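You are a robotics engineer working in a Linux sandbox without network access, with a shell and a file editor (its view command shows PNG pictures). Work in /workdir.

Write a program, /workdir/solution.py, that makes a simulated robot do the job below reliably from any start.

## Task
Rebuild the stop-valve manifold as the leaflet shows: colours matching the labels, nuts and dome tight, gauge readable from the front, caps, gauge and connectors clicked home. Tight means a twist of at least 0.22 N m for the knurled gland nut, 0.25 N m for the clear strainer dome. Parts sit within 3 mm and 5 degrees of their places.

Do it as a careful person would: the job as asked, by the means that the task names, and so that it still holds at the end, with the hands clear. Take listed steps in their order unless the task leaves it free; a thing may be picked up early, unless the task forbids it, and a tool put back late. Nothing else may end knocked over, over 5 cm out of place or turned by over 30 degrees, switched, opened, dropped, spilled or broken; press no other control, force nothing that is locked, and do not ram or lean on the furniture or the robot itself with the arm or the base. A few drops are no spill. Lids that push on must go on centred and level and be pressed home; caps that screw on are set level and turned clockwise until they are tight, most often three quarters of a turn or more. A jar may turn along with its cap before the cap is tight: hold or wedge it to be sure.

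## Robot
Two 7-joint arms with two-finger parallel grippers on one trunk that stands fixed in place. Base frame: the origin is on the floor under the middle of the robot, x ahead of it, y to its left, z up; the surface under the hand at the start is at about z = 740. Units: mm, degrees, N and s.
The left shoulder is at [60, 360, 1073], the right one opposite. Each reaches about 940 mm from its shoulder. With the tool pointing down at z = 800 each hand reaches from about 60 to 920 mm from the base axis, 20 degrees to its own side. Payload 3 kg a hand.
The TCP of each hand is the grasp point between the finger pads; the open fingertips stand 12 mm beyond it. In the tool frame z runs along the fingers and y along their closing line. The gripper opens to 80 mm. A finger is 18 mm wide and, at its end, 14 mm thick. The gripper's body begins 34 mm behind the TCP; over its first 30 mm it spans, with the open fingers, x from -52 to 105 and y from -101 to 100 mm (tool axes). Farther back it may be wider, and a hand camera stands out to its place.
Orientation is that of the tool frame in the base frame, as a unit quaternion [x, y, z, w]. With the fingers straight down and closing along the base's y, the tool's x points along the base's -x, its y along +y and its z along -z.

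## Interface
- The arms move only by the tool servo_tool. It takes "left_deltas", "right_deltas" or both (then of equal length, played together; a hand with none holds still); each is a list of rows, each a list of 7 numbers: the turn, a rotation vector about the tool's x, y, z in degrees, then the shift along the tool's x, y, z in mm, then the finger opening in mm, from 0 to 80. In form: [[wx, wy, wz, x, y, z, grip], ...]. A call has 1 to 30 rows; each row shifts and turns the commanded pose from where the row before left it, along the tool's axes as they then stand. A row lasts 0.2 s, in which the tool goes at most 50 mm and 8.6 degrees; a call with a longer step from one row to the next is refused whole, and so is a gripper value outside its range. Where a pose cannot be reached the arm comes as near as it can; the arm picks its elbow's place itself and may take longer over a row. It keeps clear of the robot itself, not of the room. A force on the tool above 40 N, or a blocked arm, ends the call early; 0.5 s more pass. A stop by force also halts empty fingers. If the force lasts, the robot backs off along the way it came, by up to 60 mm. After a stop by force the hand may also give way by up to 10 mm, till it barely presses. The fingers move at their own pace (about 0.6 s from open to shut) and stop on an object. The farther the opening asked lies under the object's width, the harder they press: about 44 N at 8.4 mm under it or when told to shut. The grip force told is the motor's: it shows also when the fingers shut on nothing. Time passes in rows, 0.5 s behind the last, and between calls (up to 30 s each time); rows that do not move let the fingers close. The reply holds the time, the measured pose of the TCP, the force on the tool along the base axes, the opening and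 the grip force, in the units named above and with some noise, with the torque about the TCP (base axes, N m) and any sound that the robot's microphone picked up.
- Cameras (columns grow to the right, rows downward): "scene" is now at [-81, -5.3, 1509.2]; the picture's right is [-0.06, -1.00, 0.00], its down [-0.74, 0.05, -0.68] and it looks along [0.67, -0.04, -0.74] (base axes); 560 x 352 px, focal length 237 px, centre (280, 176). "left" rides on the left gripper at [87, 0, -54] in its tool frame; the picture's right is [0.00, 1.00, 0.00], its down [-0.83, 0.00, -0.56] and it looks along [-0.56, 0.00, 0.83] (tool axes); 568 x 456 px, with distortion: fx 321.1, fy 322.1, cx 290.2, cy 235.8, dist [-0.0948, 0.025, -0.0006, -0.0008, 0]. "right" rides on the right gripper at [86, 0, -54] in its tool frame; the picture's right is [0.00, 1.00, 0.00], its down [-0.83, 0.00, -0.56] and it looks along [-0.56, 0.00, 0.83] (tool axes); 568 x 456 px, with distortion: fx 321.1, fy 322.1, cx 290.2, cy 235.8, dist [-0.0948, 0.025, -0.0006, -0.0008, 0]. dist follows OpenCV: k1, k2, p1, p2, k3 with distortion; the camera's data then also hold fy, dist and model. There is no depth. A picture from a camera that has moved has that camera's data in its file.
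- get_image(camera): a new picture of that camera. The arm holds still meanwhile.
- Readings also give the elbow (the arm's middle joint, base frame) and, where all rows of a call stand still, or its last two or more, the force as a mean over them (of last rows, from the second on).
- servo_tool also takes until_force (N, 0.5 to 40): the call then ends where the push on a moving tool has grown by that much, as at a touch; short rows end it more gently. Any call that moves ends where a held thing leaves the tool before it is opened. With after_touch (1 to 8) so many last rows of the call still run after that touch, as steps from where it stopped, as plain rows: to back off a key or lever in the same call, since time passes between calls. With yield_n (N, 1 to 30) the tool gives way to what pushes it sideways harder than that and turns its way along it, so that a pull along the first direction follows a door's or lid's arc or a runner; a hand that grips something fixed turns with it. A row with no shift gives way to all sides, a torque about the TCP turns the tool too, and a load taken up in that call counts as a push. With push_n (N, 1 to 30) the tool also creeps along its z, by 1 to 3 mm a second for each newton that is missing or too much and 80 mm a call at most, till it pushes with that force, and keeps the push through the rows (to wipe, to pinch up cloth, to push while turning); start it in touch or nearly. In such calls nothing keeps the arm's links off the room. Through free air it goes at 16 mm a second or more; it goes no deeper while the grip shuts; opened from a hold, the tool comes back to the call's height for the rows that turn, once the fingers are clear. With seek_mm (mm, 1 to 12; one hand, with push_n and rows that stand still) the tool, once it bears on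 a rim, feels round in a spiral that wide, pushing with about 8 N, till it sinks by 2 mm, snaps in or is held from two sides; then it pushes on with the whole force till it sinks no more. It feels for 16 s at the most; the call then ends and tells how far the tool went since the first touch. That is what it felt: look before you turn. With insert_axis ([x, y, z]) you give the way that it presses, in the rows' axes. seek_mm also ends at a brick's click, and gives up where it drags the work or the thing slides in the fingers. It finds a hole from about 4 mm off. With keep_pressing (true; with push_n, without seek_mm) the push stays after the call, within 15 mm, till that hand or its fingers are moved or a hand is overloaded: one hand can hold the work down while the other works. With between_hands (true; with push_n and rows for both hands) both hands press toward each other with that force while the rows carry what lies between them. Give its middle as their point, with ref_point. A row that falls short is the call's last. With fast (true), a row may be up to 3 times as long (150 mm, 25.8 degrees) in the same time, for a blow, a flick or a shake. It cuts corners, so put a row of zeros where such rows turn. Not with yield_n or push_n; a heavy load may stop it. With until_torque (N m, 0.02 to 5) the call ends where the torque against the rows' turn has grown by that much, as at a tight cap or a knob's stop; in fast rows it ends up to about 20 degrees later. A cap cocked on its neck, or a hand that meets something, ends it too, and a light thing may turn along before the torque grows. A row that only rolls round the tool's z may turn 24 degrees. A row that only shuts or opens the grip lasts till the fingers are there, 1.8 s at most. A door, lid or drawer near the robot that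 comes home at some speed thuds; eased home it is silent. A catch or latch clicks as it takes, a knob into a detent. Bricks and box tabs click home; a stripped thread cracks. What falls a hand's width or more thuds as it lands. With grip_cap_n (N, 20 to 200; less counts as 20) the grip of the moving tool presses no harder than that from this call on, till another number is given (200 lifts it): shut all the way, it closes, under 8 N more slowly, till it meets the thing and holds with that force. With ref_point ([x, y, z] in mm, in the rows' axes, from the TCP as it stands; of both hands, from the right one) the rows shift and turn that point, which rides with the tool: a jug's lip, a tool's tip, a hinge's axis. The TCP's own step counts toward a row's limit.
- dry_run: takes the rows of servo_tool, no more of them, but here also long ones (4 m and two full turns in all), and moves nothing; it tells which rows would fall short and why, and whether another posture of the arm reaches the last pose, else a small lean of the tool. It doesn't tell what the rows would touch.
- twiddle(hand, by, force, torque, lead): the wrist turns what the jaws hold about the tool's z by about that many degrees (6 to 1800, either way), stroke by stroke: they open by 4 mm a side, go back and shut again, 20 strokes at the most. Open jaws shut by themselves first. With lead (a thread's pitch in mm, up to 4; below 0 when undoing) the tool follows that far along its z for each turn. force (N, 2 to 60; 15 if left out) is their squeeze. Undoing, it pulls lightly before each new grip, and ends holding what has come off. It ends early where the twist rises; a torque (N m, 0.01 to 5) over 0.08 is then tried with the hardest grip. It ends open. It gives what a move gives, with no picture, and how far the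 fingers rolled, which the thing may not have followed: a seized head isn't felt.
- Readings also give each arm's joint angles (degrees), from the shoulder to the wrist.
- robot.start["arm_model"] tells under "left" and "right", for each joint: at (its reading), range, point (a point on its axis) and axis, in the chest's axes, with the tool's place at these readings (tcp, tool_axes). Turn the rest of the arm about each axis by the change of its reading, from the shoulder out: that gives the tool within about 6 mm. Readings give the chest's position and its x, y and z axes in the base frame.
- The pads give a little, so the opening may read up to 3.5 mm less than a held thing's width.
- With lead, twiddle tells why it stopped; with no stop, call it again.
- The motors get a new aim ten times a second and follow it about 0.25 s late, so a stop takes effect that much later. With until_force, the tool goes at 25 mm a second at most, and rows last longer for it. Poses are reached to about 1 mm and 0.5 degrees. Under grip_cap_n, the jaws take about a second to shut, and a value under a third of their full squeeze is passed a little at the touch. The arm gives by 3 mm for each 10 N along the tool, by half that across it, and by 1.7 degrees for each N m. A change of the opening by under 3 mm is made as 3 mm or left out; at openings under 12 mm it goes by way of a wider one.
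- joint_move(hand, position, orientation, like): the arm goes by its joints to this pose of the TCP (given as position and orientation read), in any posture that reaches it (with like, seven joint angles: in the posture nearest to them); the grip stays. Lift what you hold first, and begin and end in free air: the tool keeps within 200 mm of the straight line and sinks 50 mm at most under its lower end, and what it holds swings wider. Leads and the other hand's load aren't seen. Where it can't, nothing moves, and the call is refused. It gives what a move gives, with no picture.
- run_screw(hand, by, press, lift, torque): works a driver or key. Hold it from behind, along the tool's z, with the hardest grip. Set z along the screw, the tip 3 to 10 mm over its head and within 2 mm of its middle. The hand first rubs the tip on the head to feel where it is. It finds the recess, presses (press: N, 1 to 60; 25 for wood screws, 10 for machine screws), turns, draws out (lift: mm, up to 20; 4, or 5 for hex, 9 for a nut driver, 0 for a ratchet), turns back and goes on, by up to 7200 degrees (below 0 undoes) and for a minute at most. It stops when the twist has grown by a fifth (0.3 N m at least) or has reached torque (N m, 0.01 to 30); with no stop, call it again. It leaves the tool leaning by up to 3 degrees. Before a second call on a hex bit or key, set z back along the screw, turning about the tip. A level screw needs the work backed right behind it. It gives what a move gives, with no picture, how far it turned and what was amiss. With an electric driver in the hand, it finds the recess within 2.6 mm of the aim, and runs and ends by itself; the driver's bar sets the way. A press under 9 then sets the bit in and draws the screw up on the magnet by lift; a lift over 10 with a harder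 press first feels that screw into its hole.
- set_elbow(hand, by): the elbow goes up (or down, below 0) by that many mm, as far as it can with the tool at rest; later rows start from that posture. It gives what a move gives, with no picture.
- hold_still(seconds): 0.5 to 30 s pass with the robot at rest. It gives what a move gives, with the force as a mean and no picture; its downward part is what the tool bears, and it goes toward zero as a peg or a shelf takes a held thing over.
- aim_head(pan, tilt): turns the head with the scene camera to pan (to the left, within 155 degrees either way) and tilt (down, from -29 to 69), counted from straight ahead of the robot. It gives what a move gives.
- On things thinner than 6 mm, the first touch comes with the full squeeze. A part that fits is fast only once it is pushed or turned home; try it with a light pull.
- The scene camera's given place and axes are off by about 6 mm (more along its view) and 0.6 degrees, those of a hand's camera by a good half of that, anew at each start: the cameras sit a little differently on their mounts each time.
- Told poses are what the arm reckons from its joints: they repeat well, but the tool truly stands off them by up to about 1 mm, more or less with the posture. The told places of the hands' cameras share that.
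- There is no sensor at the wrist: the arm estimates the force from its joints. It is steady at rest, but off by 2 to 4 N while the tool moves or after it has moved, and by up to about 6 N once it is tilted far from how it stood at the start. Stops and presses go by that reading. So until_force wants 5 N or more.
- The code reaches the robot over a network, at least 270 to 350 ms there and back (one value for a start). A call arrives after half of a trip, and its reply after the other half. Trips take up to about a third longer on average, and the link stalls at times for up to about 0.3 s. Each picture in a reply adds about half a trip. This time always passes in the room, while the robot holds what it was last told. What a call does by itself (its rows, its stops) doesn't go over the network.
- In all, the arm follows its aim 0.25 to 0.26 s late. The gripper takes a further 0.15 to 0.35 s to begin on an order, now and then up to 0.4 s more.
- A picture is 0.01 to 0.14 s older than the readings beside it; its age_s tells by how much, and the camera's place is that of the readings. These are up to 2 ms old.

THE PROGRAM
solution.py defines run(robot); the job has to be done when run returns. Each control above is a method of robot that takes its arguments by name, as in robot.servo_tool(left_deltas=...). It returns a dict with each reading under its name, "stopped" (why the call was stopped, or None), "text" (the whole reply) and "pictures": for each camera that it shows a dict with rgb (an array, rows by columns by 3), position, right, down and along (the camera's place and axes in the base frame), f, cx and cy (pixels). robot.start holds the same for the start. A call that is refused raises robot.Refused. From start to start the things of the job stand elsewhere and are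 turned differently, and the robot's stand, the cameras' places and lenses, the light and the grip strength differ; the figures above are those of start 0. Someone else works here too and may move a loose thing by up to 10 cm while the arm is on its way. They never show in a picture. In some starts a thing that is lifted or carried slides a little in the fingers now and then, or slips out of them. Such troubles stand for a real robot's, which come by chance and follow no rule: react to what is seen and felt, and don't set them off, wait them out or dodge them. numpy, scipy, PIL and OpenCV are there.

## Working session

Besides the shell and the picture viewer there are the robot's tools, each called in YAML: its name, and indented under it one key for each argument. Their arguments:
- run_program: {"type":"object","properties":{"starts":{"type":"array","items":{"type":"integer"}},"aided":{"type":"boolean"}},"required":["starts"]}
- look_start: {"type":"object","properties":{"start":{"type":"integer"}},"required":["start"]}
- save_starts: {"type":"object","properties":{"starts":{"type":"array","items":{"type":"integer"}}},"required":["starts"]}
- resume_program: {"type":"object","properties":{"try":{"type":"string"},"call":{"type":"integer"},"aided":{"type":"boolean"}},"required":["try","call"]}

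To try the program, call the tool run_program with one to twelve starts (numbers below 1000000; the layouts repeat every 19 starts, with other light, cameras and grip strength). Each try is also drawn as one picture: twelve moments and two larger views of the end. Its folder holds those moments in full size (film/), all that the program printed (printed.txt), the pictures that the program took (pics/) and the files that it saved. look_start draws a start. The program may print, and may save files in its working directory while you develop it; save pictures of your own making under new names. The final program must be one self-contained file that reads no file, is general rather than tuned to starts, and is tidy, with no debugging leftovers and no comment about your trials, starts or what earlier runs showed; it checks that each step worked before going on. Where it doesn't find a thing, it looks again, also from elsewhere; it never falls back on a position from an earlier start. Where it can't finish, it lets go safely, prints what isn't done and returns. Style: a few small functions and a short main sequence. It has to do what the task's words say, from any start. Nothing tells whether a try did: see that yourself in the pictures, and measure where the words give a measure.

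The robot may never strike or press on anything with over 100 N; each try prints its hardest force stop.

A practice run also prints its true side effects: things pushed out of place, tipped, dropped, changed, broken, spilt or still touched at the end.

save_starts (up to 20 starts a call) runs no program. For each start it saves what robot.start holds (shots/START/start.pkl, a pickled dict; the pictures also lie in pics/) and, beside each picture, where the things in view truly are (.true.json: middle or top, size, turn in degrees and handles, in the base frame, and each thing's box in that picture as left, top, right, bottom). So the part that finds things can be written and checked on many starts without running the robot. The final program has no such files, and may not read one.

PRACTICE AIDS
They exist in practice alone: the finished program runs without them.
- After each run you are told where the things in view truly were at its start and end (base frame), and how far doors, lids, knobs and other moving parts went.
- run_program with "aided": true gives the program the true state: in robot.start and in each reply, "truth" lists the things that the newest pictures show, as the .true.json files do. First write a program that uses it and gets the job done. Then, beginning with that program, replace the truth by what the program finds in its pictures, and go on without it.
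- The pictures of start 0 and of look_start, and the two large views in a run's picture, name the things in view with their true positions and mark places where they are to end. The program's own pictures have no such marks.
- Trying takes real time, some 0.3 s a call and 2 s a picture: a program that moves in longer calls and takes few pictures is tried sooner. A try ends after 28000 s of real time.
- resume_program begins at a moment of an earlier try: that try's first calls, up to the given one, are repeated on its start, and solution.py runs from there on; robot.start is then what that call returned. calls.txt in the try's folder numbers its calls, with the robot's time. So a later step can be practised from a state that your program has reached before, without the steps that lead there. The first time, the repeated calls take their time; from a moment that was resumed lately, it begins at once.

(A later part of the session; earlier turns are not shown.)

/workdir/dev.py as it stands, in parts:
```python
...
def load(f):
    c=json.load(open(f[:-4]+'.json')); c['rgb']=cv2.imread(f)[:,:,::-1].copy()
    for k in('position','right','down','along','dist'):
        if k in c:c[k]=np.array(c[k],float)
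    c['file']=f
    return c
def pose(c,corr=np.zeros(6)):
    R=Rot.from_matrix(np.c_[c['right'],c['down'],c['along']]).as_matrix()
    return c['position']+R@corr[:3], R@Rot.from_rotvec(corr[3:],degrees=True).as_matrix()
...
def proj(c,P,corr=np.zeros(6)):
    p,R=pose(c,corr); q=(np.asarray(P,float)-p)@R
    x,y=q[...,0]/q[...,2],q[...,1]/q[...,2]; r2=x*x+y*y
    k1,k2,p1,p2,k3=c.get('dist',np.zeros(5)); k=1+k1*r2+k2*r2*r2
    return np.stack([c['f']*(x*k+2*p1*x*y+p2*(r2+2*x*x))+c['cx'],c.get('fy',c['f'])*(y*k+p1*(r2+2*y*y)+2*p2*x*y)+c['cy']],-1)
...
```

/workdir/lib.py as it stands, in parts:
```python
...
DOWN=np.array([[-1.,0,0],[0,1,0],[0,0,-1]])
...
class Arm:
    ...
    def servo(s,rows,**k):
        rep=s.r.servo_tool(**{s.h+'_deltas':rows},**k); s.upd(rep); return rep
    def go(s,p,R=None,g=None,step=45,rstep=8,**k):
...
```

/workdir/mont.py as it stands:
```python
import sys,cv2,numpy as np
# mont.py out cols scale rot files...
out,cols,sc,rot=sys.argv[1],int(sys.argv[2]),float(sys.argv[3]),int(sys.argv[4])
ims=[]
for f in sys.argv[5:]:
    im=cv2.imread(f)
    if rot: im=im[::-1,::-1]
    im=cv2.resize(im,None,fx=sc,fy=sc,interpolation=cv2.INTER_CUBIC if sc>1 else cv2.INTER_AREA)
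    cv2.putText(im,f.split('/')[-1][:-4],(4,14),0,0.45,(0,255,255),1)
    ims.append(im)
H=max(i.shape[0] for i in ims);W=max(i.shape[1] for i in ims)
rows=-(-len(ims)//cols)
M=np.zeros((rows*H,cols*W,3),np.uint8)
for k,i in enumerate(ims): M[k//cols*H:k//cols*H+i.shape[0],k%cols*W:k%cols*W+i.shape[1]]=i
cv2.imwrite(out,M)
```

View /workdir/pics/a.png

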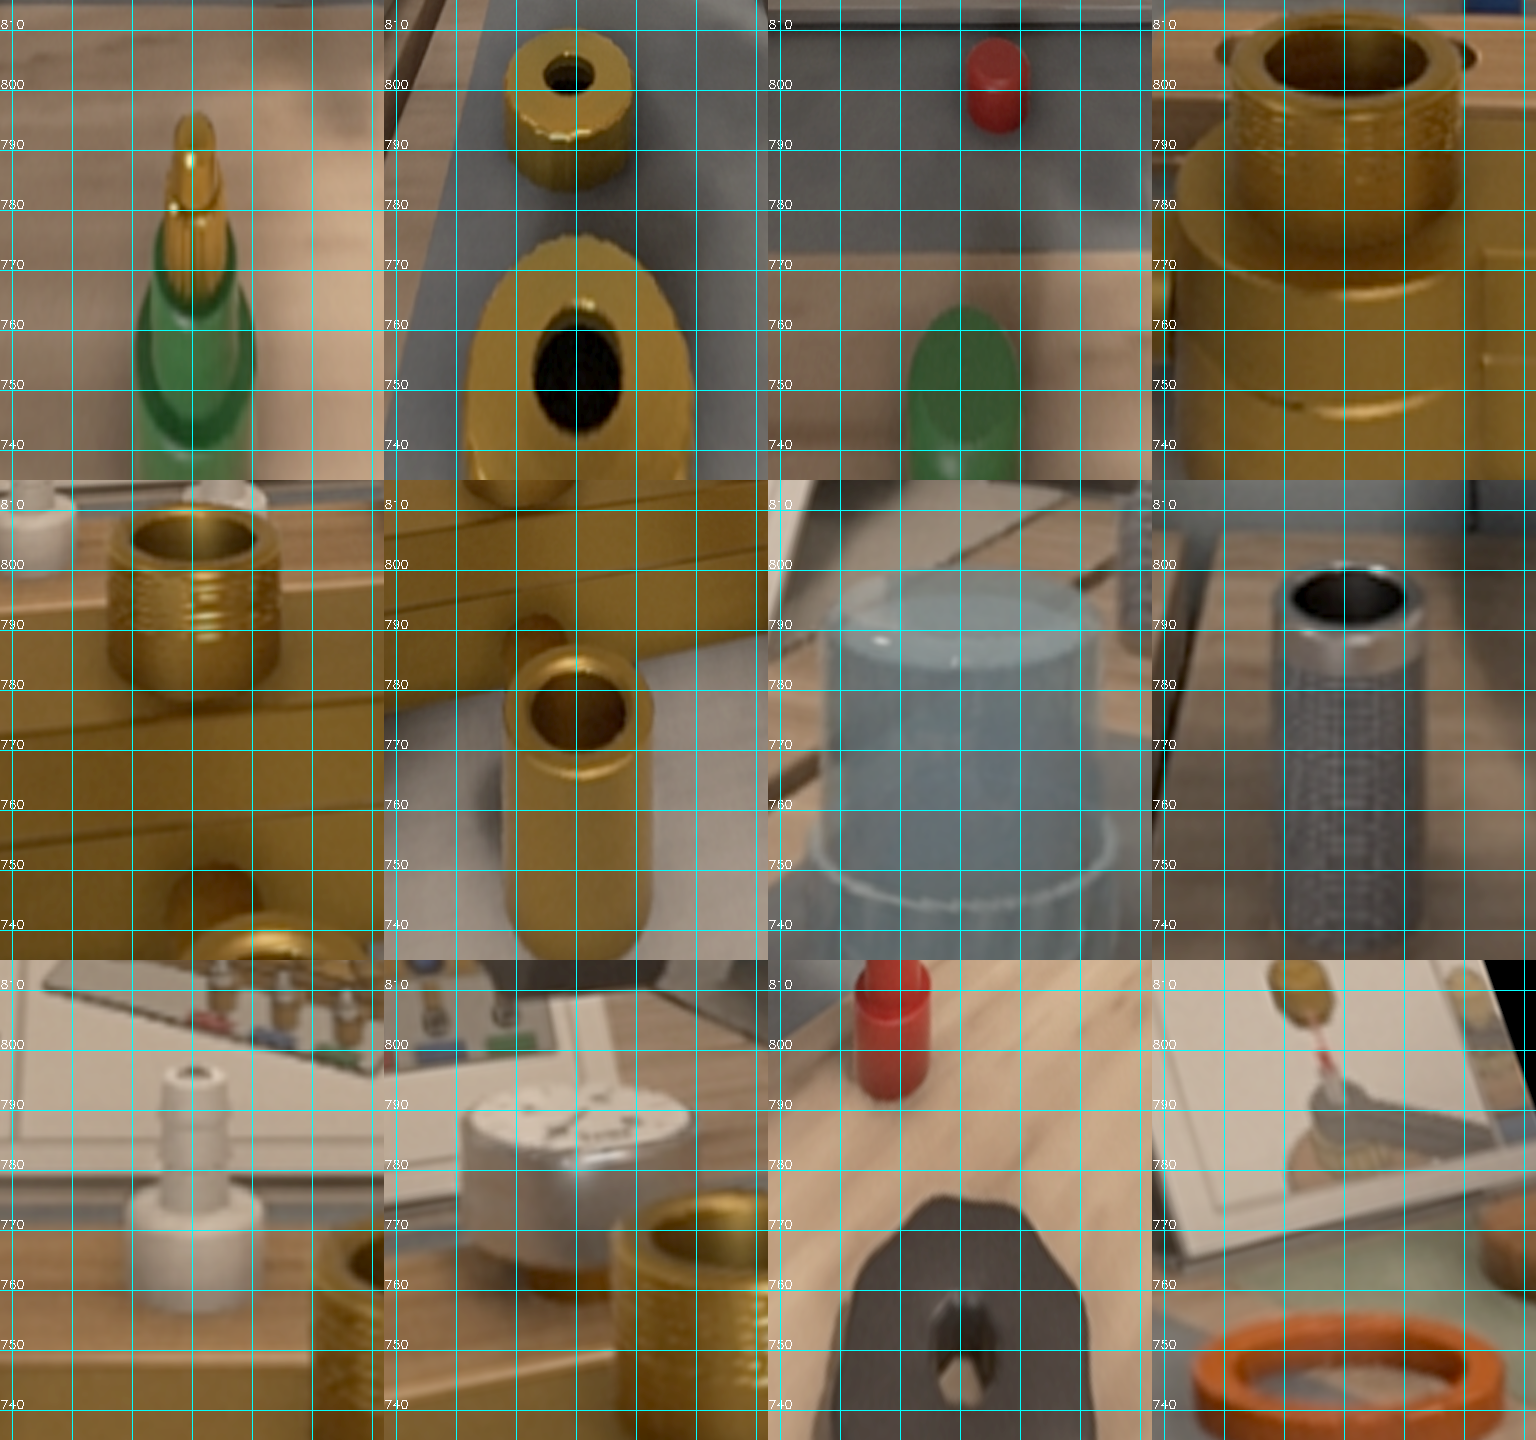

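```bash
cd /workdir; cat > t5.py <<'E'
from dev import *
from scipy.ndimage import map_coordinates,gaussian_filter
C=np.array([0.997,0.799,-3.143,-0.346,-0.027,-0.186])
P='runs/004_start0/pics/%03d_left.png'
cache={}
def get(n):
    if n not in cache:
        c=load(P%n); g=cv2.GaussianBlur(c['rgb'].astype(np.float32),(0,0),.7)
        c['gx']=cv2.Scharr(g,-1,1,0)/32;c['gy']=cv2.Scharr(g,-1,0,1)/32; cache[n]=c
    return cache[n]
def circ(p,a): return np.c_[p[0]+p[3]*np.cos(a),p[1]+p[3]*np.sin(a),np.full(len(a),p[2])]
def fit(p,ns,arc=(0,360),free=(0,1,2,3),show=None):
    p=np.array(p,float);free=list(free)
    for k in (3,2.5,2,1.5,1.2,1.2):
        A=[];B=[];W=[];pts=[]
        for n in ns:
            c=get(n); e=pose(c,C)[0]; a=np.arctan2(e[1]-p[1],e[0]-p[0])+np.radians(np.linspace(*arc,60))
            uv=proj(c,circ(p,a),C); t=proj(c,circ(p,a+.01),C)-uv; t/=np.linalg.norm(t,axis=1)[:,None]; nn=np.c_[t[:,1],-t[:,0]]
            s=np.arange(-5,5.01,.1); q=(uv[:,None]+s[None,:,None]*nn[:,None]).astype(np.float32)
            g=np.linalg.norm(cv2.remap(c['gx'],q,None,cv2.INTER_CUBIC)*nn[:,0,None,None]+cv2.remap(c['gy'],q,None,cv2.INTER_CUBIC)*nn[:,1,None,None],axis=2)
            pk=(g>np.roll(g,1,1))&(g>=np.roll(g,-1,1)); sc=pk*np.minimum(g,12)*np.exp(-s**2/2/k**2); j=sc.argmax(1)
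            J=np.stack([np.sum((proj(c,circ(p+np.eye(4)[i]*.01,a),C)-uv)*nn,1)/.01 for i in free],1)
            A.append(J);B.append(s[j]);W.append(sc.max(1)/(1+(s[j]/k*2)**2))
        A,B,W=map(np.concatenate,(A,B,W))
        p[free]+=np.linalg.lstsq(A*W[:,None]**.5,B*W**.5,rcond=None)[0]
    return p.round(2),np.median(abs(B)).round(2)
if __name__=='__main__':
  for name,p,ns in [('dome in',[700,168,806,13.6],[20,22,36]),('dome out',[700,168,805,19],[20,22,36]),
   ('gauge',[700,101,786,5.5],[20,22,24,29,36]),('v1',[700,38,805,10.6],[22,24,29,36,39]),('v2',[700,-28,805,10.6],[24,27,29,39]),('v3',[700,-94,805,10.6],[27,39,29]),
   ('v1o',[700,38,804,14],[22,24,29,36,39]),('v2o',[700,-28,804,14],[24,27,29,39]),
   ('o1',[642.5,38,777,8],[22,24,29,39,52]),('o2',[642.5,-28,777,8],[24,27,29,39,52]),('o3',[642.5,-94,777,8],[27,29,39,52]),('o2o',[642.5,-28,776,12.5],[24,27,29,39]),
   ('nut hole',[574,289,755,7.5],[45,48]),('nut hole',[633,290,755,7.5],[45,48,20]),('wheel hole',[460,-71,752,5.5],[52,55]),('dial',[798,-117,789,18.5],[24,27,29,39]),
   ('rack',[798,98,761,8],[20,22,24]),('rack',[798,148,761,8],[20,22,24,43]),('rack',[798,198,761,8],[20,22,24,43]),('strainer',[949,304,796,9.5],[43,20]),('conn',[798,48,796,3.2],[20,22,24,29])]:
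    print(name,*fit(p,ns))
E
python3 t5.py
```

```text
dome in [700.31 167.86 805.09  13.69] 0.2
dome out [700.34 167.87 805.05  19.22] 0.3
gauge [700.23 100.91 785.53   6.52] 0.3
v1 [700.41  37.82 805.09  10.38] 0.4
v2 [700.17 -27.88 805.31  10.44] 0.45
v3 [700.27 -93.89 805.32  10.39] 0.3
v1o [700.71  38.04 804.69  14.09] 0.7
v2o [700.26 -27.83 803.89  13.82] 0.8
o1 [642.88  38.04 776.59   8.26] 0.7
o2 [642.32 -28.16 777.     8.03] 0.5
o3 [642.46 -94.15 776.97   7.94] 0.4
o2o [642.03 -28.11 778.11  12.31] 0.5
nut hole [573.48 288.76 755.02   7.38] 0.1
nut hole [631.9  290.04 754.98   7.53] 0.4
wheel hole [458.81 -70.99 751.68   5.68] 0.4
dial [ 797.18 -116.92  789.53   18.06] 0.4
rack [797.05  98.04 760.77  11.04] 0.2
rack [797.18 147.93 760.83  11.12] 0.2
rack [797.03 197.95 760.89  11.07] 0.1
strainer [948.18 303.35 795.74   9.33] 0.2
conn [797.51  47.89 795.69   2.77] 0.2
```

```bash
cd /workdir; cat >> lib.py <<'E'
def brief(A,tag=''):
    r=A.rep;h=A.h
    rv=Rot.from_matrix(A.R@DOWN.T).as_rotvec(degrees=True).round(2)
    extra=[l for l in r['text'].split('\n') if not l.startswith(('left','right','chest','head','clock'))]
    print(tag,'t',r['clock'],'p',A.p,'rv',rv,'F',r[h+'_force'],'T',r[h+'_ft_torque'],'gap',r[h+'_finger_gap'],r[h+'_grip_force'],r['stopped'],extra)
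def truth(rep,name):
    for t in rep.get('truth',[]):
        if name in t['name']: print('   TRUTH',{k:v for k,v in t.items() if k!='size'})
E
cat > solution.py <<'E'
import sys; sys.path.insert(0,'/workdir')
from lib import *
def run(robot):
    L=Arm(robot,'left'); R=Arm(robot,'right')
    L.go([450,400,1050],DOWN)
    R.go([514,-95,900],DOWN); brief(R)
    for d in ([0,0,0],[.3,0,0],[.3,0,0],[.3,0,0],[.3,0,0],[.3,0,0],[-.5,0,0],[-.5,0,0],[-.5,0,0],[0,.5,0],[0,.5,0],[0,.5,0],[0,-1,0],[0,-1,0],[0,0,.5],[0,0,.5],[2,0,0],[-2,0,0],[0,0,0]):
        R.servo([[0,0,0,*d,80]]); brief(R,str(d))
    for k in range(3):
        R.servo([[0,0,0,0,0,5,80]]*4+[[0,0,0,0,0,0,80]]*3); brief(R,'down')
    R.go([516.5,-95,778],DOWN,g=40,step=15); brief(R)
    truth(robot.get_image(camera='right'),'red valve')
    R.servo([[0,0,0,0,0,0,0]]); brief(R,'shut')
    R.g=0
    truth(robot.get_image(camera='right'),'red valve')
    R.go([514,-95,900],DOWN); brief(R)
    truth(robot.get_image(camera='right'),'red valve')
    R.go([701,38,880],DOWN); brief(R)
    truth(robot.get_image(camera='right'),'red valve')
    R.go([701,38,850],DOWN,step=10); brief(R)
    truth(robot.get_image(camera='right'),'red valve')
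    R.go([701,38,815],DOWN,step=2,until_force=6); brief(R)
    truth(robot.get_image(camera='right'),'red valve')
E
```

```text
(no output)
```

run_program:
  starts: [0]
  aided: true

```text
start 0: the program ran to its end; ended at 47 s after 36 calls; force stops 0; side effects: manifold red cartridge is still touched; picture: runs/005_start0/film.png
truly, at the start (base frame, mm): red valve cartridge middle [514.0, -95.0, 767.0], turned -82.0 degrees; black handwheel middle [500.0, -278.0, 746.0], turned 137.0 degrees; blue valve cartridge middle [854.0, 127.0, 767.0], turned -119.0 degrees; black handwheel middle [665.0, -189.0, 746.0], turned -126.0 degrees; green valve cartridge middle [468.0, -3.0, 767.0], turned 99.0 degrees; black handwheel middle [460.0, -71.0, 746.0], turned -93.0 degrees; orange sealing ring middle [818.0, -240.0, 744.0], turned 17.0 degrees; gauze strainer middle [949.0, 304.0, 768.0], turned -41.0 degrees; knurled gland nut middle [514.0, 197.0, 747.0], turned -106.0 degrees; red index cap middle [574.0, 63.0, 747.0], turned -85.0 degrees; white hose connector middle [798.0, 48.0, 771.0], turned -90.0 degrees; knurled gland nut middle [574.0, 289.0, 747.0], turned -91.0 degrees; blue index cap middle [576.0, -41.0, 747.0], turned -85.0 degrees; white hose connector middle [798.0, -2.0, 771.0], turned -90.0 degrees; knurled gland nut middle [633.0, 290.0, 747.0], turned -81.0 degrees; green index cap middle [511.0, 74.0, 747.0], turned -108.0 degrees
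truly, at the end (base frame, mm): red valve cartridge middle [700.0, 38.0, 813.0], turned -81.0 degrees; black handwheel middle [500.0, -278.0, 746.0], turned 137.0 degrees; blue valve cartridge middle [854.0, 127.0, 767.0], turned -119.0 degrees; black handwheel middle [665.0, -189.0, 746.0], turned -126.0 degrees; green valve cartridge middle [468.0, -3.0, 767.0], turned 99.0 degrees; black handwheel middle [460.0, -71.0, 746.0], turned -93.0 degrees; orange sealing ring middle [818.0, -240.0, 744.0], turned 17.0 degrees; gauze strainer middle [949.0, 304.0, 768.0], turned -41.0 degrees; knurled gland nut middle [514.0, 197.0, 747.0], turned -106.0 degrees; red index cap middle [574.0, 63.0, 747.0], turned -85.0 degrees; white hose connector middle [798.0, 48.0, 771.0], turned -90.0 degrees; knurled gland nut middle [574.0, 289.0, 747.0], turned -91.0 degrees; blue index cap middle [576.0, -41.0, 747.0], turned -85.0 degrees; white hose connector middle [798.0, -2.0, 771.0], turned -90.0 degrees; knurled gland nut middle [633.0, 290.0, 747.0], turned -81.0 degrees; green index cap middle [511.0, 74.0, 747.0], turned -108.0 degrees
0.5, 0.0, 1.7] T [-0.05, -0.2, 0.13] gap 80.0 0.1 None []
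down t 28.5 p [514.2 -95.1 859.5] rv [0.   0.   0.11] F [1.2, 0.0, 1.3] T [0.02, 0.01, 0.39] gap 80.0 0.1 None []
down t 30.7 p [514.3 -95.1 839.4] rv [0.   0.   0.11] F [1.1, 0.3, 1.7] T [-0.03, -0.03, 0.18] gap 80.0 0.0 None []
right go [516.5 -95.  778. ] -> [515.7 -95.9 777.3] None
 t 32.6 p [515.7 -95.9 777.3] rv [0.   0.11 0.11] F [1.4, 0.1, 0.6] T [-0.11, 0.03, 0.37] gap 40.0 0.2 None []
   TRUTH {'name': 'red valve cartridge', 'centre': [514.0, -95.0, 767.0], 'yaw': -82.0, 'tilt': 0, 'foot_top_z': [740.0, 794.0]}
shut t 34.5 p [515.6 -95.9 777.6] rv [ 0.    0.   -0.46] F [1.7, 0.1, 0.1] T [-0.13, 0.1, 0.35] gap 12.8 43.9 None []
   TRUTH {'name': 'red valve cartridge', 'centre': [514.0, -96.0, 767.0], 'yaw': -81.0, 'tilt': 0, 'foot_top_z': [740.0, 794.0]}
right go [514. -95. 900.] -> [514.3 -94.3 899.9] None
 t 36.8 p [514.3 -94.3 899.9] rv [-0.11  0.11  0.  ] F [1.2, 0.8, 0.5] T [-0.05, 0.04, 0.1] gap 12.8 44.3 None []
   TRUTH {'name': 'red valve cartridge', 'centre': [512.0, -94.0, 890.0], 'yaw': -81.0, 'tilt': 0, 'foot_top_z': [862.0, 917.0]}
right go [701.  38. 880.] -> [700.   39.2 880.3] None
 t 39.3 p [700.   39.2 880.3] rv [-0.11  0.11  0.11] F [0.3, 1.0, -0.5] T [-0.13, -0.1, 0.38] gap 12.8 43.9 None []
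   TRUTH {'name': 'red valve cartridge', 'centre': [698.0, 39.0, 870.0], 'yaw': -81.0, 'tilt': 0, 'foot_top_z': [842.0, 897.0]}
right go [701.  38. 850.] -> [702.5  37.3 850.7] None
 t 41.5 p [702.5  37.3 850.7] rv [ 0.23 -0.23  0.11] F [0.8, 1.2, 0.6] T [-0.23, 0.1, 0.06] gap 12.8 44.3 None []
   TRUTH {'name': 'red valve cartridge', 'centre': [700.0, 37.0, 840.0], 'yaw': -81.0, 'tilt': 0, 'foot_top_z': [813.0, 867.0]}
right go [701.  38. 815.] -> [702.4  38.  823.7] stopped in row 17 (right hand): the force on the tool changed by as much as was asked; the commanded pose now lies on the row's line, as far along as the tool got
 t 46.3 p [702.4  38.  823.7] rv [ 0.46 -0.69  0.  ] F [3.5, 0.9, 1.2] T [-0.08, 0.01, 0.06] gap 12.8 44.1 stopped in row 17 (right hand): the force on the tool changed by as much as was asked; the commanded pose now lies on the row's line, as far along as the tool got ["stopped in row 17 (right hand): the force on the tool changed by as much as was asked; the commanded pose now lies on the row's line, as far along as the tool got"]
   TRUTH {'name': 'red valve cartridge', 'centre': [700.0, 38.0, 813.0], 'yaw': -81.0, 'tilt': 1, 'foot_top_z': [786.0, 841.0]}
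```

```bash
cd /workdir; d=$(ls -d runs/*|tail -1); cat $d/printed.txt; python3 mont.py pics/a.png 3 1 1 $(ls $d/pics/*.png | grep -v /000_)
```

```text
left go [ 450.  400. 1050.] -> [ 450.   400.3 1050.4] None
right go [514. -95. 900.] -> [513.3 -94.4 899.6] None
 t 3.8 p [513.3 -94.4 899.6] rv [-0.23  0.11  0.  ] F [1.2, -1.2, 1.2] T [0.1, 0.03, 0.17] gap 80.0 0.1 None []
[0, 0, 0] t 4.8 p [513.6 -94.8 899.9] rv [0.   0.   0.11] F [1.5, -1.2, 1.3] T [0.11, 0.04, 0.17] gap 80.0 0.1 None []
[0.3, 0, 0] t 6.0 p [513.6 -94.8 899.9] rv [0.   0.   0.11] F [1.7, -1.2, 1.2] T [0.11, 0.02, 0.21] gap 80.0 0.1 None []
[0.3, 0, 0] t 7.0 p [513.6 -94.8 899.9] rv [0.   0.   0.11] F [1.6, -1.1, 1.1] T [0.1, 0.04, 0.19] gap 80.0 0.1 None []
[0.3, 0, 0] t 8.1 p [512.6 -94.6 899.8] rv [0.   0.   0.11] F [1.9, -1.1, 0.8] T [0.15, 0.09, 0.22] gap 80.0 0.1 None []
[0.3, 0, 0] t 9.1 p [512.7 -94.6 899.9] rv [0.   0.   0.11] F [1.9, -1.1, 0.9] T [0.14, 0.07, 0.22] gap 80.0 0.0 None []
[0.3, 0, 0] t 10.2 p [512.7 -94.6 899.9] rv [0.   0.   0.11] F [1.9, -1.0, 0.9] T [0.15, 0.07, 0.22] gap 80.0 0.1 None []
[-0.5, 0, 0] t 11.2 p [512.7 -94.6 899.9] rv [0.   0.   0.11] F [1.9, -1.0, 1.0] T [0.13, 0.06, 0.21] gap 80.0 0.1 None []
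[-0.5, 0, 0] t 12.3 p [513.8 -94.6 900. ] rv [0.   0.   0.11] F [1.7, -0.5, 1.0] T [0.06, 0.06, 0.16] gap 80.0 0.1 None []
[-0.5, 0, 0] t 13.4 p [513.8 -94.6 899.9] rv [0.   0.   0.11] F [1.8, -0.5, 1.1] T [0.03, 0.05, 0.16] gap 80.0 0.0 None []
[0, 0.5, 0] t 14.4 p [513.8 -94.6 899.9] rv [0.   0.   0.11] F [1.6, -0.5, 1.0] T [0.05, 0.07, 0.16] gap 80.0 0.1 None []
[0, 0.5, 0] t 15.5 p [513.9 -93.8 900. ] rv [0.   0.   0.11] F [1.6, -0.7, 0.9] T [0.1, 0.02, 0.11] gap 80.0 0.1 None []
[0, 0.5, 0] t 16.5 p [513.8 -93.8 899.9] rv [0.   0.   0.11] F [1.5, -0.6, 0.9] T [0.09, 0.0, 0.13] gap 80.0 0.0 None []
[0, -1, 0] t 17.6 p [513.7 -94.7 900. ] rv [0.   0.   0.11] F [1.6, -0.3, 0.8] T [0.07, 0.05, 0.08] gap 80.0 0.2 None []
[0, -1, 0] t 18.6 p [513.7 -95.8 900.1] rv [0.   0.   0.11] F [1.6, 0.2, 0.7] T [-0.01, 0.12, 0.1] gap 80.0 0.1 None []
[0, 0, 0.5] t 19.7 p [513.8 -95.7 900.2] rv [0.   0.   0.11] F [1.6, 0.2, 0.7] T [0.0, 0.12, 0.11] gap 80.0 0.1 None []
[0, 0, 0.5] t 20.7 p [513.8 -95.6 899.1] rv [0.   0.   0.11] F [1.1, -0.1, 0.6] T [0.05, 0.09, 0.11] gap 80.0 0.2 None []
[2, 0, 0] t 21.8 p [511.9 -95.9 899. ] rv [0.   0.   0.11] F [1.8, -0.2, 0.6] T [0.04, 0.15, 0.09] gap 80.0 0.0 None []
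[-2, 0, 0] t 22.8 p [514.  -95.1 899.2] rv [0.   0.11 0.11] F [1.0, 0.5, 0.7] T [-0.06, 0.04, 0.14] gap 80.0 0.0 None []
[0, 0, 0] t 23.9 p [513.9 -95.3 899.3] rv [0.   0.   0.11] F [1.3, 0.6, 0.7] T [-0.08, 0.07, 0.12] gap 80.0 0.0 None []
down t 26.2 p [514.1 -94.8 879. ] rv [0.   0.   0.11] F [0.5, 0.0, 1.7] T [-0.05, -0.2, 0.13] gap 80.0 0.1 None []
down t 28.5 p [514.2 -95.1 859.5] rv [0.   0.   0.11] F [1.2, 0.0, 1.3] T [0.02, 0.01, 0.39] gap 80.0 0.1 None []
down t 30.7 p [514.3 -95.1 839.4] rv [0.   0.   0.11] F [1.1, 0.3, 1.7] T [-0.03, -0.03, 0.18] gap 80.0 0.0 None []
right go [516.5 -95.  778. ] -> [515.7 -95.9 777.3] None
 t 32.6 p [515.7 -95.9 777.3] rv [0.   0.11 0.11] F [1.4, 0.1, 0.6] T [-0.11, 0.03, 0.37] gap 40.0 0.2 None []
   TRUTH {'name': 'red valve cartridge', 'centre': [514.0, -95.0, 767.0], 'yaw': -82.0, 'tilt': 0, 'foot_top_z': [740.0, 794.0]}
shut t 34.5 p [515.6 -95.9 777.6] rv [ 0.    0.   -0.46] F [1.7, 0.1, 0.1] T [-0.13, 0.1, 0.35] gap 12.8 43.9 None []
   TRUTH {'name': 'red valve cartridge', 'centre': [514.0, -96.0, 767.0], 'yaw': -81.0, 'tilt': 0, 'foot_top_z': [740.0, 794.0]}
right go [514. -95. 900.] -> [514.3 -94.3 899.9] None
 t 36.8 p [514.3 -94.3 899.9] rv [-0.11  0.11  0.  ] F [1.2, 0.8, 0.5] T [-0.05, 0.04, 0.1] gap 12.8 44.3 None []
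   TRUTH {'name': 'red valve cartridge', 'centre': [512.0, -94.0, 890.0], 'yaw': -81.0, 'tilt': 0, 'foot_top_z': [862.0, 917.0]}
right go [701.  38. 880.] -> [700.   39.2 880.3] None
 t 39.3 p [700.   39.2 880.3] rv [-0.11  0.11  0.11] F [0.3, 1.0, -0.5] T [-0.13, -0.1, 0.38] gap 12.8 43.9 None []
   TRUTH {'name': 'red valve cartridge', 'centre': [698.0, 39.0, 870.0], 'yaw': -81.0, 'tilt': 0, 'foot_top_z': [842.0, 897.0]}
right go [701.  38. 850.] -> [702.5  37.3 850.7] None
 t 41.5 p [702.5  37.3 850.7] rv [ 0.23 -0.23  0.11] F [0.8, 1.2, 0.6] T [-0.23, 0.1, 0.06] gap 12.8 44.3 None []
   TRUTH {'name': 'red valve cartridge', 'centre': [700.0, 37.0, 840.0], 'yaw': -81.0, 'tilt': 0, 'foot_top_z': [813.0, 867.0]}
right go [701.  38. 815.] -> [702.4  38.  823.7] stopped in row 17 (right hand): the force on the tool changed by as much as was asked; the commanded pose now lies on the row's line, as far along as the tool got
 t 46.3 p [702.4  38.  823.7] rv [ 0.46 -0.69  0.  ] F [3.5, 0.9, 1.2] T [-0.08, 0.01, 0.06] gap 12.8 44.1 stopped in row 17 (right hand): the force on the tool changed by as much as was asked; the commanded pose now lies on the row's line, as far along as the tool got ["stopped in row 17 (right hand): the force on the tool changed by as much as was asked; the commanded pose now lies on the row's line, as far along as the tool got"]
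   TRUTH {'name': 'red valve cartridge', 'centre': [700.0, 38.0, 813.0], 'yaw': -81.0, 'tilt': 1, 'foot_top_z': [786.0, 841.0]}
```

View /workdir/pics/a.png

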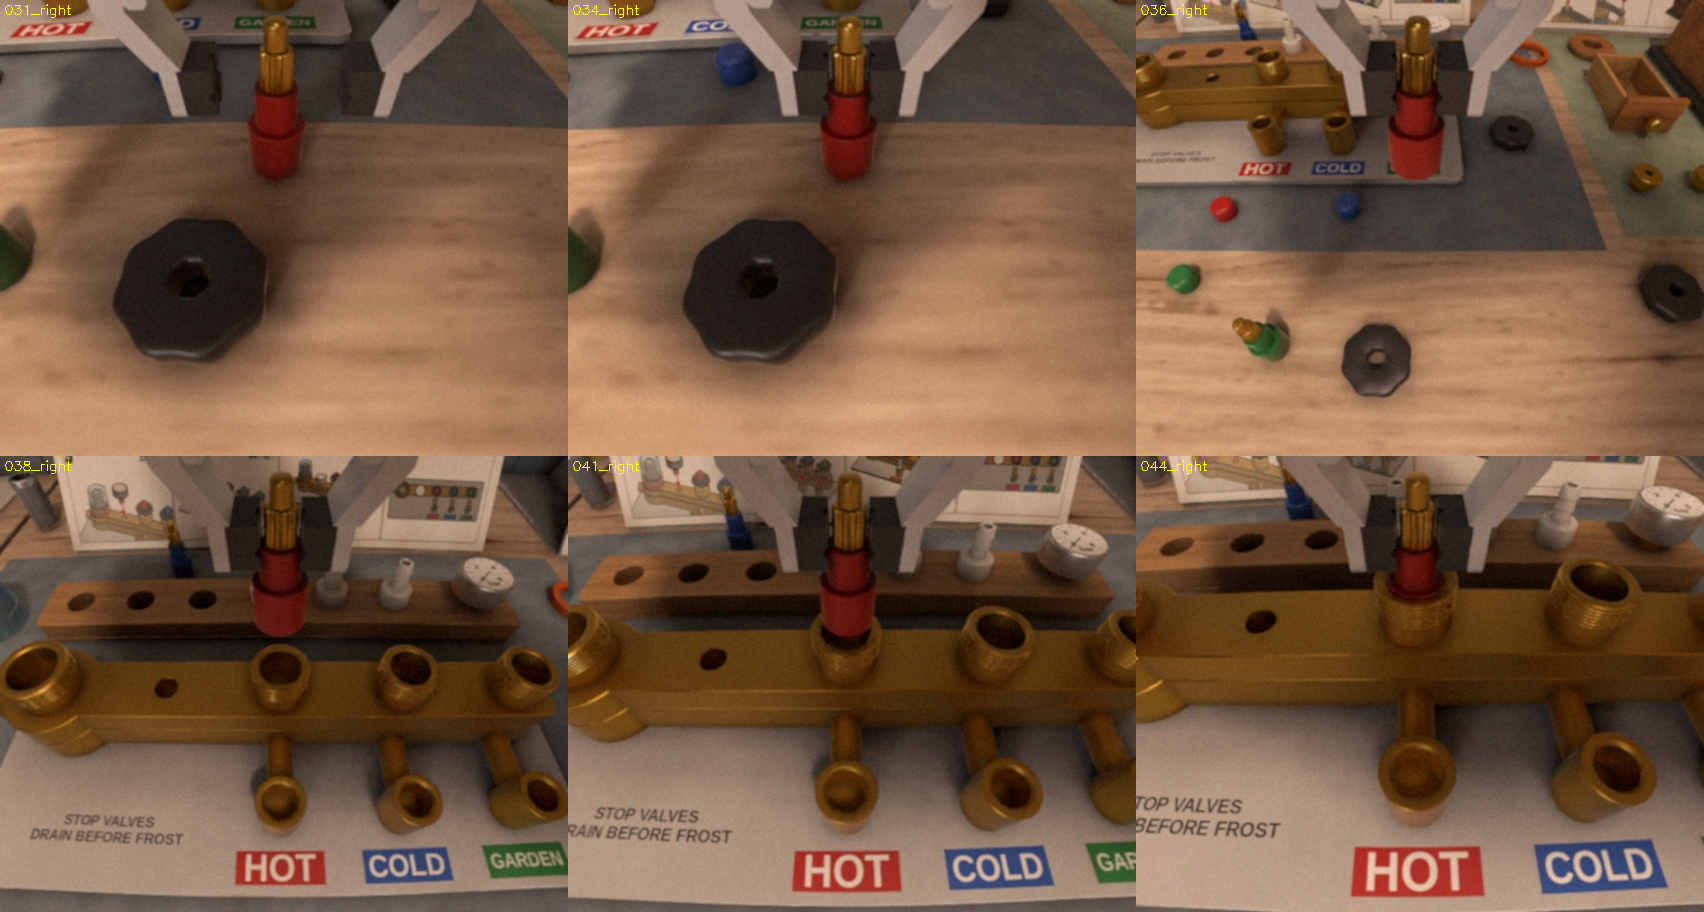

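```bash
cd /workdir; cat > lib.py <<'E'
import numpy as np, cv2
from scipy.spatial.transform import Rotation as Rot
DOWN=np.array([[-1.,0,0],[0,1,0],[0,0,-1]])
def rz(a): return Rot.from_euler('z',a,degrees=True).as_matrix()
def ry(a): return Rot.from_euler('y',a,degrees=True).as_matrix()
def rx(a): return Rot.from_euler('x',a,degrees=True).as_matrix()
CAM=np.array([86.5,0,-54.])
class Arm:
    def __init__(s,robot,h):
        s.r=robot; s.h=h; s.upd(robot.start); s.g=80 if s.rep[h+'_finger_gap']>70 else (0 if s.rep[h+'_grip_force']>5 else s.rep[h+'_finger_gap']); s.sync()
    def sync(s): s.cp=s.p.copy(); s.cR=s.R.copy()
    def upd(s,rep):
        s.rep=rep
        s.p=np.array(rep[s.h+'_position'],float); s.R=Rot.from_quat(rep[s.h+'_orientation']).as_matrix()
    def rows(s,p,R,g,step=45,rstep=8):
        rv=Rot.from_matrix(s.cR.T@R).as_rotvec(degrees=True)
        n=int(max(1,np.ceil(np.linalg.norm(p-s.cp)/step),np.ceil(np.linalg.norm(rv)/rstep)))
        rows=[];Rc=s.cR
        for i in range(n):
            d=Rc.T@((p-s.cp)/n)
            rows.append([*(rv/n),*d,g]); Rc=Rc@Rot.from_rotvec(rv/n,degrees=True).as_matrix()
        return [[float(x) for x in r] for r in rows]
    def servo(s,rows,**k):
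        rep=s.r.servo_tool(**{s.h+'_deltas':rows},**k); s.upd(rep); return rep
    def call(s,name,**k):
        rep=getattr(s.r,name)(hand=s.h,**k); s.upd(rep); s.sync(); brief(s,name); return rep
    def grip(s,g,**k):
        s.g=g; s.servo([[0,0,0,0,0,0,g]],**k); brief(s,'grip')
    def go(s,p,R=None,g=None,step=45,rstep=8,rest=2,**k):
        p=np.array(p,float); R=s.cR if R is None else R
        if g is not None: s.g=g
        rows=s.rows(p,R,s.g,step,rstep)+[[0,0,0,0,0,0,s.g]]*rest
        p0=s.cp
        for i in range(0,len(rows),30):
            rep=s.servo(rows[i:i+30],**k)
            if rep['stopped']: break
        s.cp,s.cR=p,R
        if rep['stopped']:
            d=(p-p0)/np.linalg.norm(p-p0); s.cp=p0+d*((s.p-p0)@d)
        elif np.linalg.norm(s.p-p)>5: s.sync()
        brief(s,s.h+' go '+str(p.round(1)))
        return rep
    def look(s,target,dist,tilt,yaw=0):
        R=rz(yaw)@ry(-(tilt-34.2))@DOWN
        al=R@np.array([-.562,0,.827])
        s.go(np.array(target)-al*dist-R@CAM,R)
        return s.r.get_image(camera=s.h)
    def pic(s,name=None):
        rep=s.r.get_image(camera=s.h)
        if name: truth(rep,name,s.p)
        return rep
def brief(A,tag=''):
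    r=A.rep;h=A.h
    rv=Rot.from_matrix(A.R@DOWN.T).as_rotvec(degrees=True).round(1)
    extra=[l[:230] for l in r['text'].split('\n') if not l.startswith(('left','right','chest','head','clock'))]
    print(tag,'t',r['clock'],'p',A.p,'rv',rv,'F',r[h+'_force'],'T',r[h+'_ft_torque'],'gap',r[h+'_finger_gap'],r[h+'_grip_force'],extra or '')
def truth(rep,name,near=None):
    for t in rep.get('truth',[]):
        if name in t['name'] and (near is None or np.linalg.norm(np.array(t['centre'][:2])-near[:2])<30): print('   TRUTH',{k:v for k,v in t.items() if k!='size'})
E
cat > solution.py <<'E'
import sys; sys.path.insert(0,'/workdir')
from lib import *
def pick(A,xy,z,w,name,R=DOWN):
    A.go([*xy,880],R,g=w+16); A.go([*xy,z+30]); A.pic(); A.go([*xy,z],step=10); A.pic(); A.grip(0); A.go([*xy,900]); A.pic(name)
def put(A,xy,z0,z1,name,f=6,R=DOWN):
    A.go([*xy,900],R); A.go([*xy,z0+35]); A.pic(); A.go([*xy,z0],step=12); A.pic(name); A.go([*xy,z1],step=2,until_force=f); A.pic(name)
def run(robot):
    L=Arm(robot,'left'); R=Arm(robot,'right')
    V=[700.3,37.9]
    L.go([450,400,1050],DOWN)
    pick(R,[514,-95],776,20,'red valve'); put(R,V,846,815,'red valve'); R.grip(30); R.go([*V,900]); R.pic('red valve'); R.go([450,-400,1050])
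    pick(L,[514,197],759,38,'nut'); put(L,V,865,800,'nut')
    L.call('twiddle',by=720,force=15,torque=0.35,lead=2); L.pic('nut')
    L.call('twiddle',by=720,force=15,torque=0.35,lead=2); L.pic('nut')
    L.g=60; L.go([*V,900],DOWN); L.pic('nut'); L.go([450,400,1050],DOWN)
    pick(R,[500,-278],754,44,'wheel'); put(R,V,860,825,'wheel'); R.grip(60); R.go([*V,900]); R.pic('wheel')
    pick(R,[576,-41],754,19,'blue index'); put(R,V,860,835,'blue index',f=8); R.go([*V,835],step=1,until_force=20); R.pic('blue index'); R.grip(40); R.go([*V,900]); R.pic('blue index')
E
```

```text
(no output)
```

run_program:
  starts: [0]
  aided: true

```text
start 0: the program ran to its end; ended at 226 s after 80 calls; force stops 0; side effects: none; picture: runs/006_start0/film.png
truly, at the start (base frame, mm): red valve cartridge middle [514.0, -95.0, 767.0], turned -82.0 degrees; black handwheel middle [500.0, -278.0, 746.0], turned 137.0 degrees; blue valve cartridge middle [854.0, 127.0, 767.0], turned -119.0 degrees; black handwheel middle [665.0, -189.0, 746.0], turned -126.0 degrees; green valve cartridge middle [468.0, -3.0, 767.0], turned 99.0 degrees; black handwheel middle [460.0, -71.0, 746.0], turned -93.0 degrees; orange sealing ring middle [818.0, -240.0, 744.0], turned 17.0 degrees; gauze strainer middle [949.0, 304.0, 768.0], turned -41.0 degrees; knurled gland nut middle [514.0, 197.0, 747.0], turned -106.0 degrees; red index cap middle [574.0, 63.0, 747.0], turned -85.0 degrees; white hose connector middle [798.0, 48.0, 771.0], turned -90.0 degrees; knurled gland nut middle [574.0, 289.0, 747.0], turned -91.0 degrees; blue index cap middle [576.0, -41.0, 747.0], turned -85.0 degrees; white hose connector middle [798.0, -2.0, 771.0], turned -90.0 degrees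; knurled gland nut middle [633.0, 290.0, 747.0], turned -81.0 degrees; green index cap middle [511.0, 74.0, 747.0], turned -108.0 degrees
truly, at the end (base frame, mm): red valve cartridge middle [700.0, 38.0, 813.0], turned -82.0 degrees; black handwheel middle [701.0, 38.0, 826.0], turned 137.0 degrees; blue valve cartridge middle [854.0, 127.0, 767.0], turned -119.0 degrees; black handwheel middle [665.0, -189.0, 746.0], turned -126.0 degrees; green valve cartridge middle [468.0, -3.0, 767.0], turned 99.0 degrees; black handwheel middle [460.0, -71.0, 746.0], turned -93.0 degrees; orange sealing ring middle [818.0, -240.0, 744.0], turned 17.0 degrees; gauze strainer middle [949.0, 304.0, 768.0], turned -41.0 degrees; knurled gland nut middle [701.0, 39.0, 803.0], turned -125.0 degrees; white hose connector middle [798.0, 48.0, 771.0], turned -90.0 degrees; knurled gland nut middle [574.0, 289.0, 747.0], turned -91.0 degrees; blue index cap middle [700.0, 38.0, 841.0], turned -81.0 degrees; white hose connector middle [798.0, -2.0, 771.0], turned -90.0 degrees; knurled gland nut middle [633.0, 290.0, 747.0], turned -81.0 degrees; white hose connector middle [798.0, -52.0, 771.0], turned -90.0 degrees; clear strainer dome middle [795.0, 285.0, 767.0], turned -46.0 degrees
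lt': 0, 'foot_top_z': [820.0, 832.0]}
right go [576. -41. 880.] t 199.8 p [574.4 -40.6 880.4] rv [0.  0.2 0. ] F [1.6, 0.9, 1.2] T [-0.09, 0.09, 0.16] gap 34.9 0.2 
right go [576. -41. 784.] t 201.7 p [574.2 -40.5 784.1] rv [0.  0.2 0. ] F [0.5, -0.1, 0.3] T [-0.13, -0.14, 0.12] gap 34.9 0.0 
right go [576. -41. 754.] t 204.1 p [574.  -40.5 754.5] rv [0.  0.2 0. ] F [0.0, 0.4, -0.1] T [0.0, -0.05, 0.24] gap 34.9 0.0 
grip t 206.1 p [574.  -40.6 754.6] rv [0.  0.2 0. ] F [-0.1, 0.3, -0.2] T [0.03, -0.02, 0.23] gap 17.9 44.0 
right go [576. -41. 900.] t 208.2 p [574.6 -40.1 900.5] rv [0.  0.2 0. ] F [0.5, -1.1, 0.1] T [0.01, -0.06, 0.18] gap 17.9 44.3 
   TRUTH {'name': 'blue index cap', 'centre': [577.0, -40.0, 893.0], 'yaw': -85.0, 'tilt': 0, 'foot_top_z': [886.0, 900.0]}
right go [700.3  37.9 900. ] t 210.7 p [699.2  39.  899.6] rv [0.  0.2 0. ] F [0.1, 0.2, 0.2] T [-0.07, -0.08, 0.25] gap 17.9 43.7 
right go [700.3  37.9 895. ] t 212.2 p [699.1  38.6 895.3] rv [0.  0.2 0. ] F [0.6, 0.4, 0.2] T [-0.15, -0.04, 0.29] gap 17.9 44.8 
right go [700.3  37.9 860. ] t 214.7 p [699.5  38.6 860.3] rv [0.  0.2 0. ] F [2.6, 1.2, 0.9] T [-0.19, 0.21, 0.36] gap 17.9 43.9 
   TRUTH {'name': 'blue index cap', 'centre': [701.0, 38.0, 853.0], 'yaw': -85.0, 'tilt': 0, 'foot_top_z': [846.0, 860.0]}
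right go [700.3  37.9 835. ] t 217.6 p [699.1  38.1 852.9] rv [0.  0.2 0. ] F [1.9, 1.5, 0.7] T [-0.23, 0.08, 0.34] gap 17.9 44.3 ["stopped in row 7 (right hand): the force on the tool changed by as much as was asked; the commanded pose now lies on the row's line, as far along as the tool got"]
   TRUTH {'name': 'blue index cap', 'centre': [701.0, 38.0, 846.0], 'yaw': -85.0, 'tilt': 0, 'foot_top_z': [839.0, 853.0]}
right go [700.3  37.9 835. ] t 222.0 p [700.   38.6 850.9] rv [0.  0.2 0. ] F [1.7, 1.2, 0.2] T [-0.21, 0.08, 0.23] gap 17.9 43.7 ["stopped in row 15 (right hand): the force on the tool changed by as much as was asked; the commanded pose now lies on the row's line, as far along as the tool got"]
   TRUTH {'name': 'blue index cap', 'centre': [702.0, 38.0, 844.0], 'yaw': -81.0, 'tilt': 14, 'foot_top_z': [835.0, 854.0]}
grip t 224.1 p [699.   38.6 851.1] rv [0.  0.2 0. ] F [1.8, 1.4, 0.3] T [-0.17, 0.14, 0.27] gap 40.0 0.0 
right go [700.3  37.9 900. ] t 225.8 p [698.9  38.4 900.6] rv [0.  0.2 0. ] F [1.1, 1.3, 0.1] T [-0.11, 0.09, 0.02] gap 40.0 0.0 
   TRUTH {'name': 'blue index cap', 'centre': [700.0, 38.0, 841.0], 'yaw': -81.0, 'tilt': 0, 'foot_top_z': [834.0, 848.0]}
```

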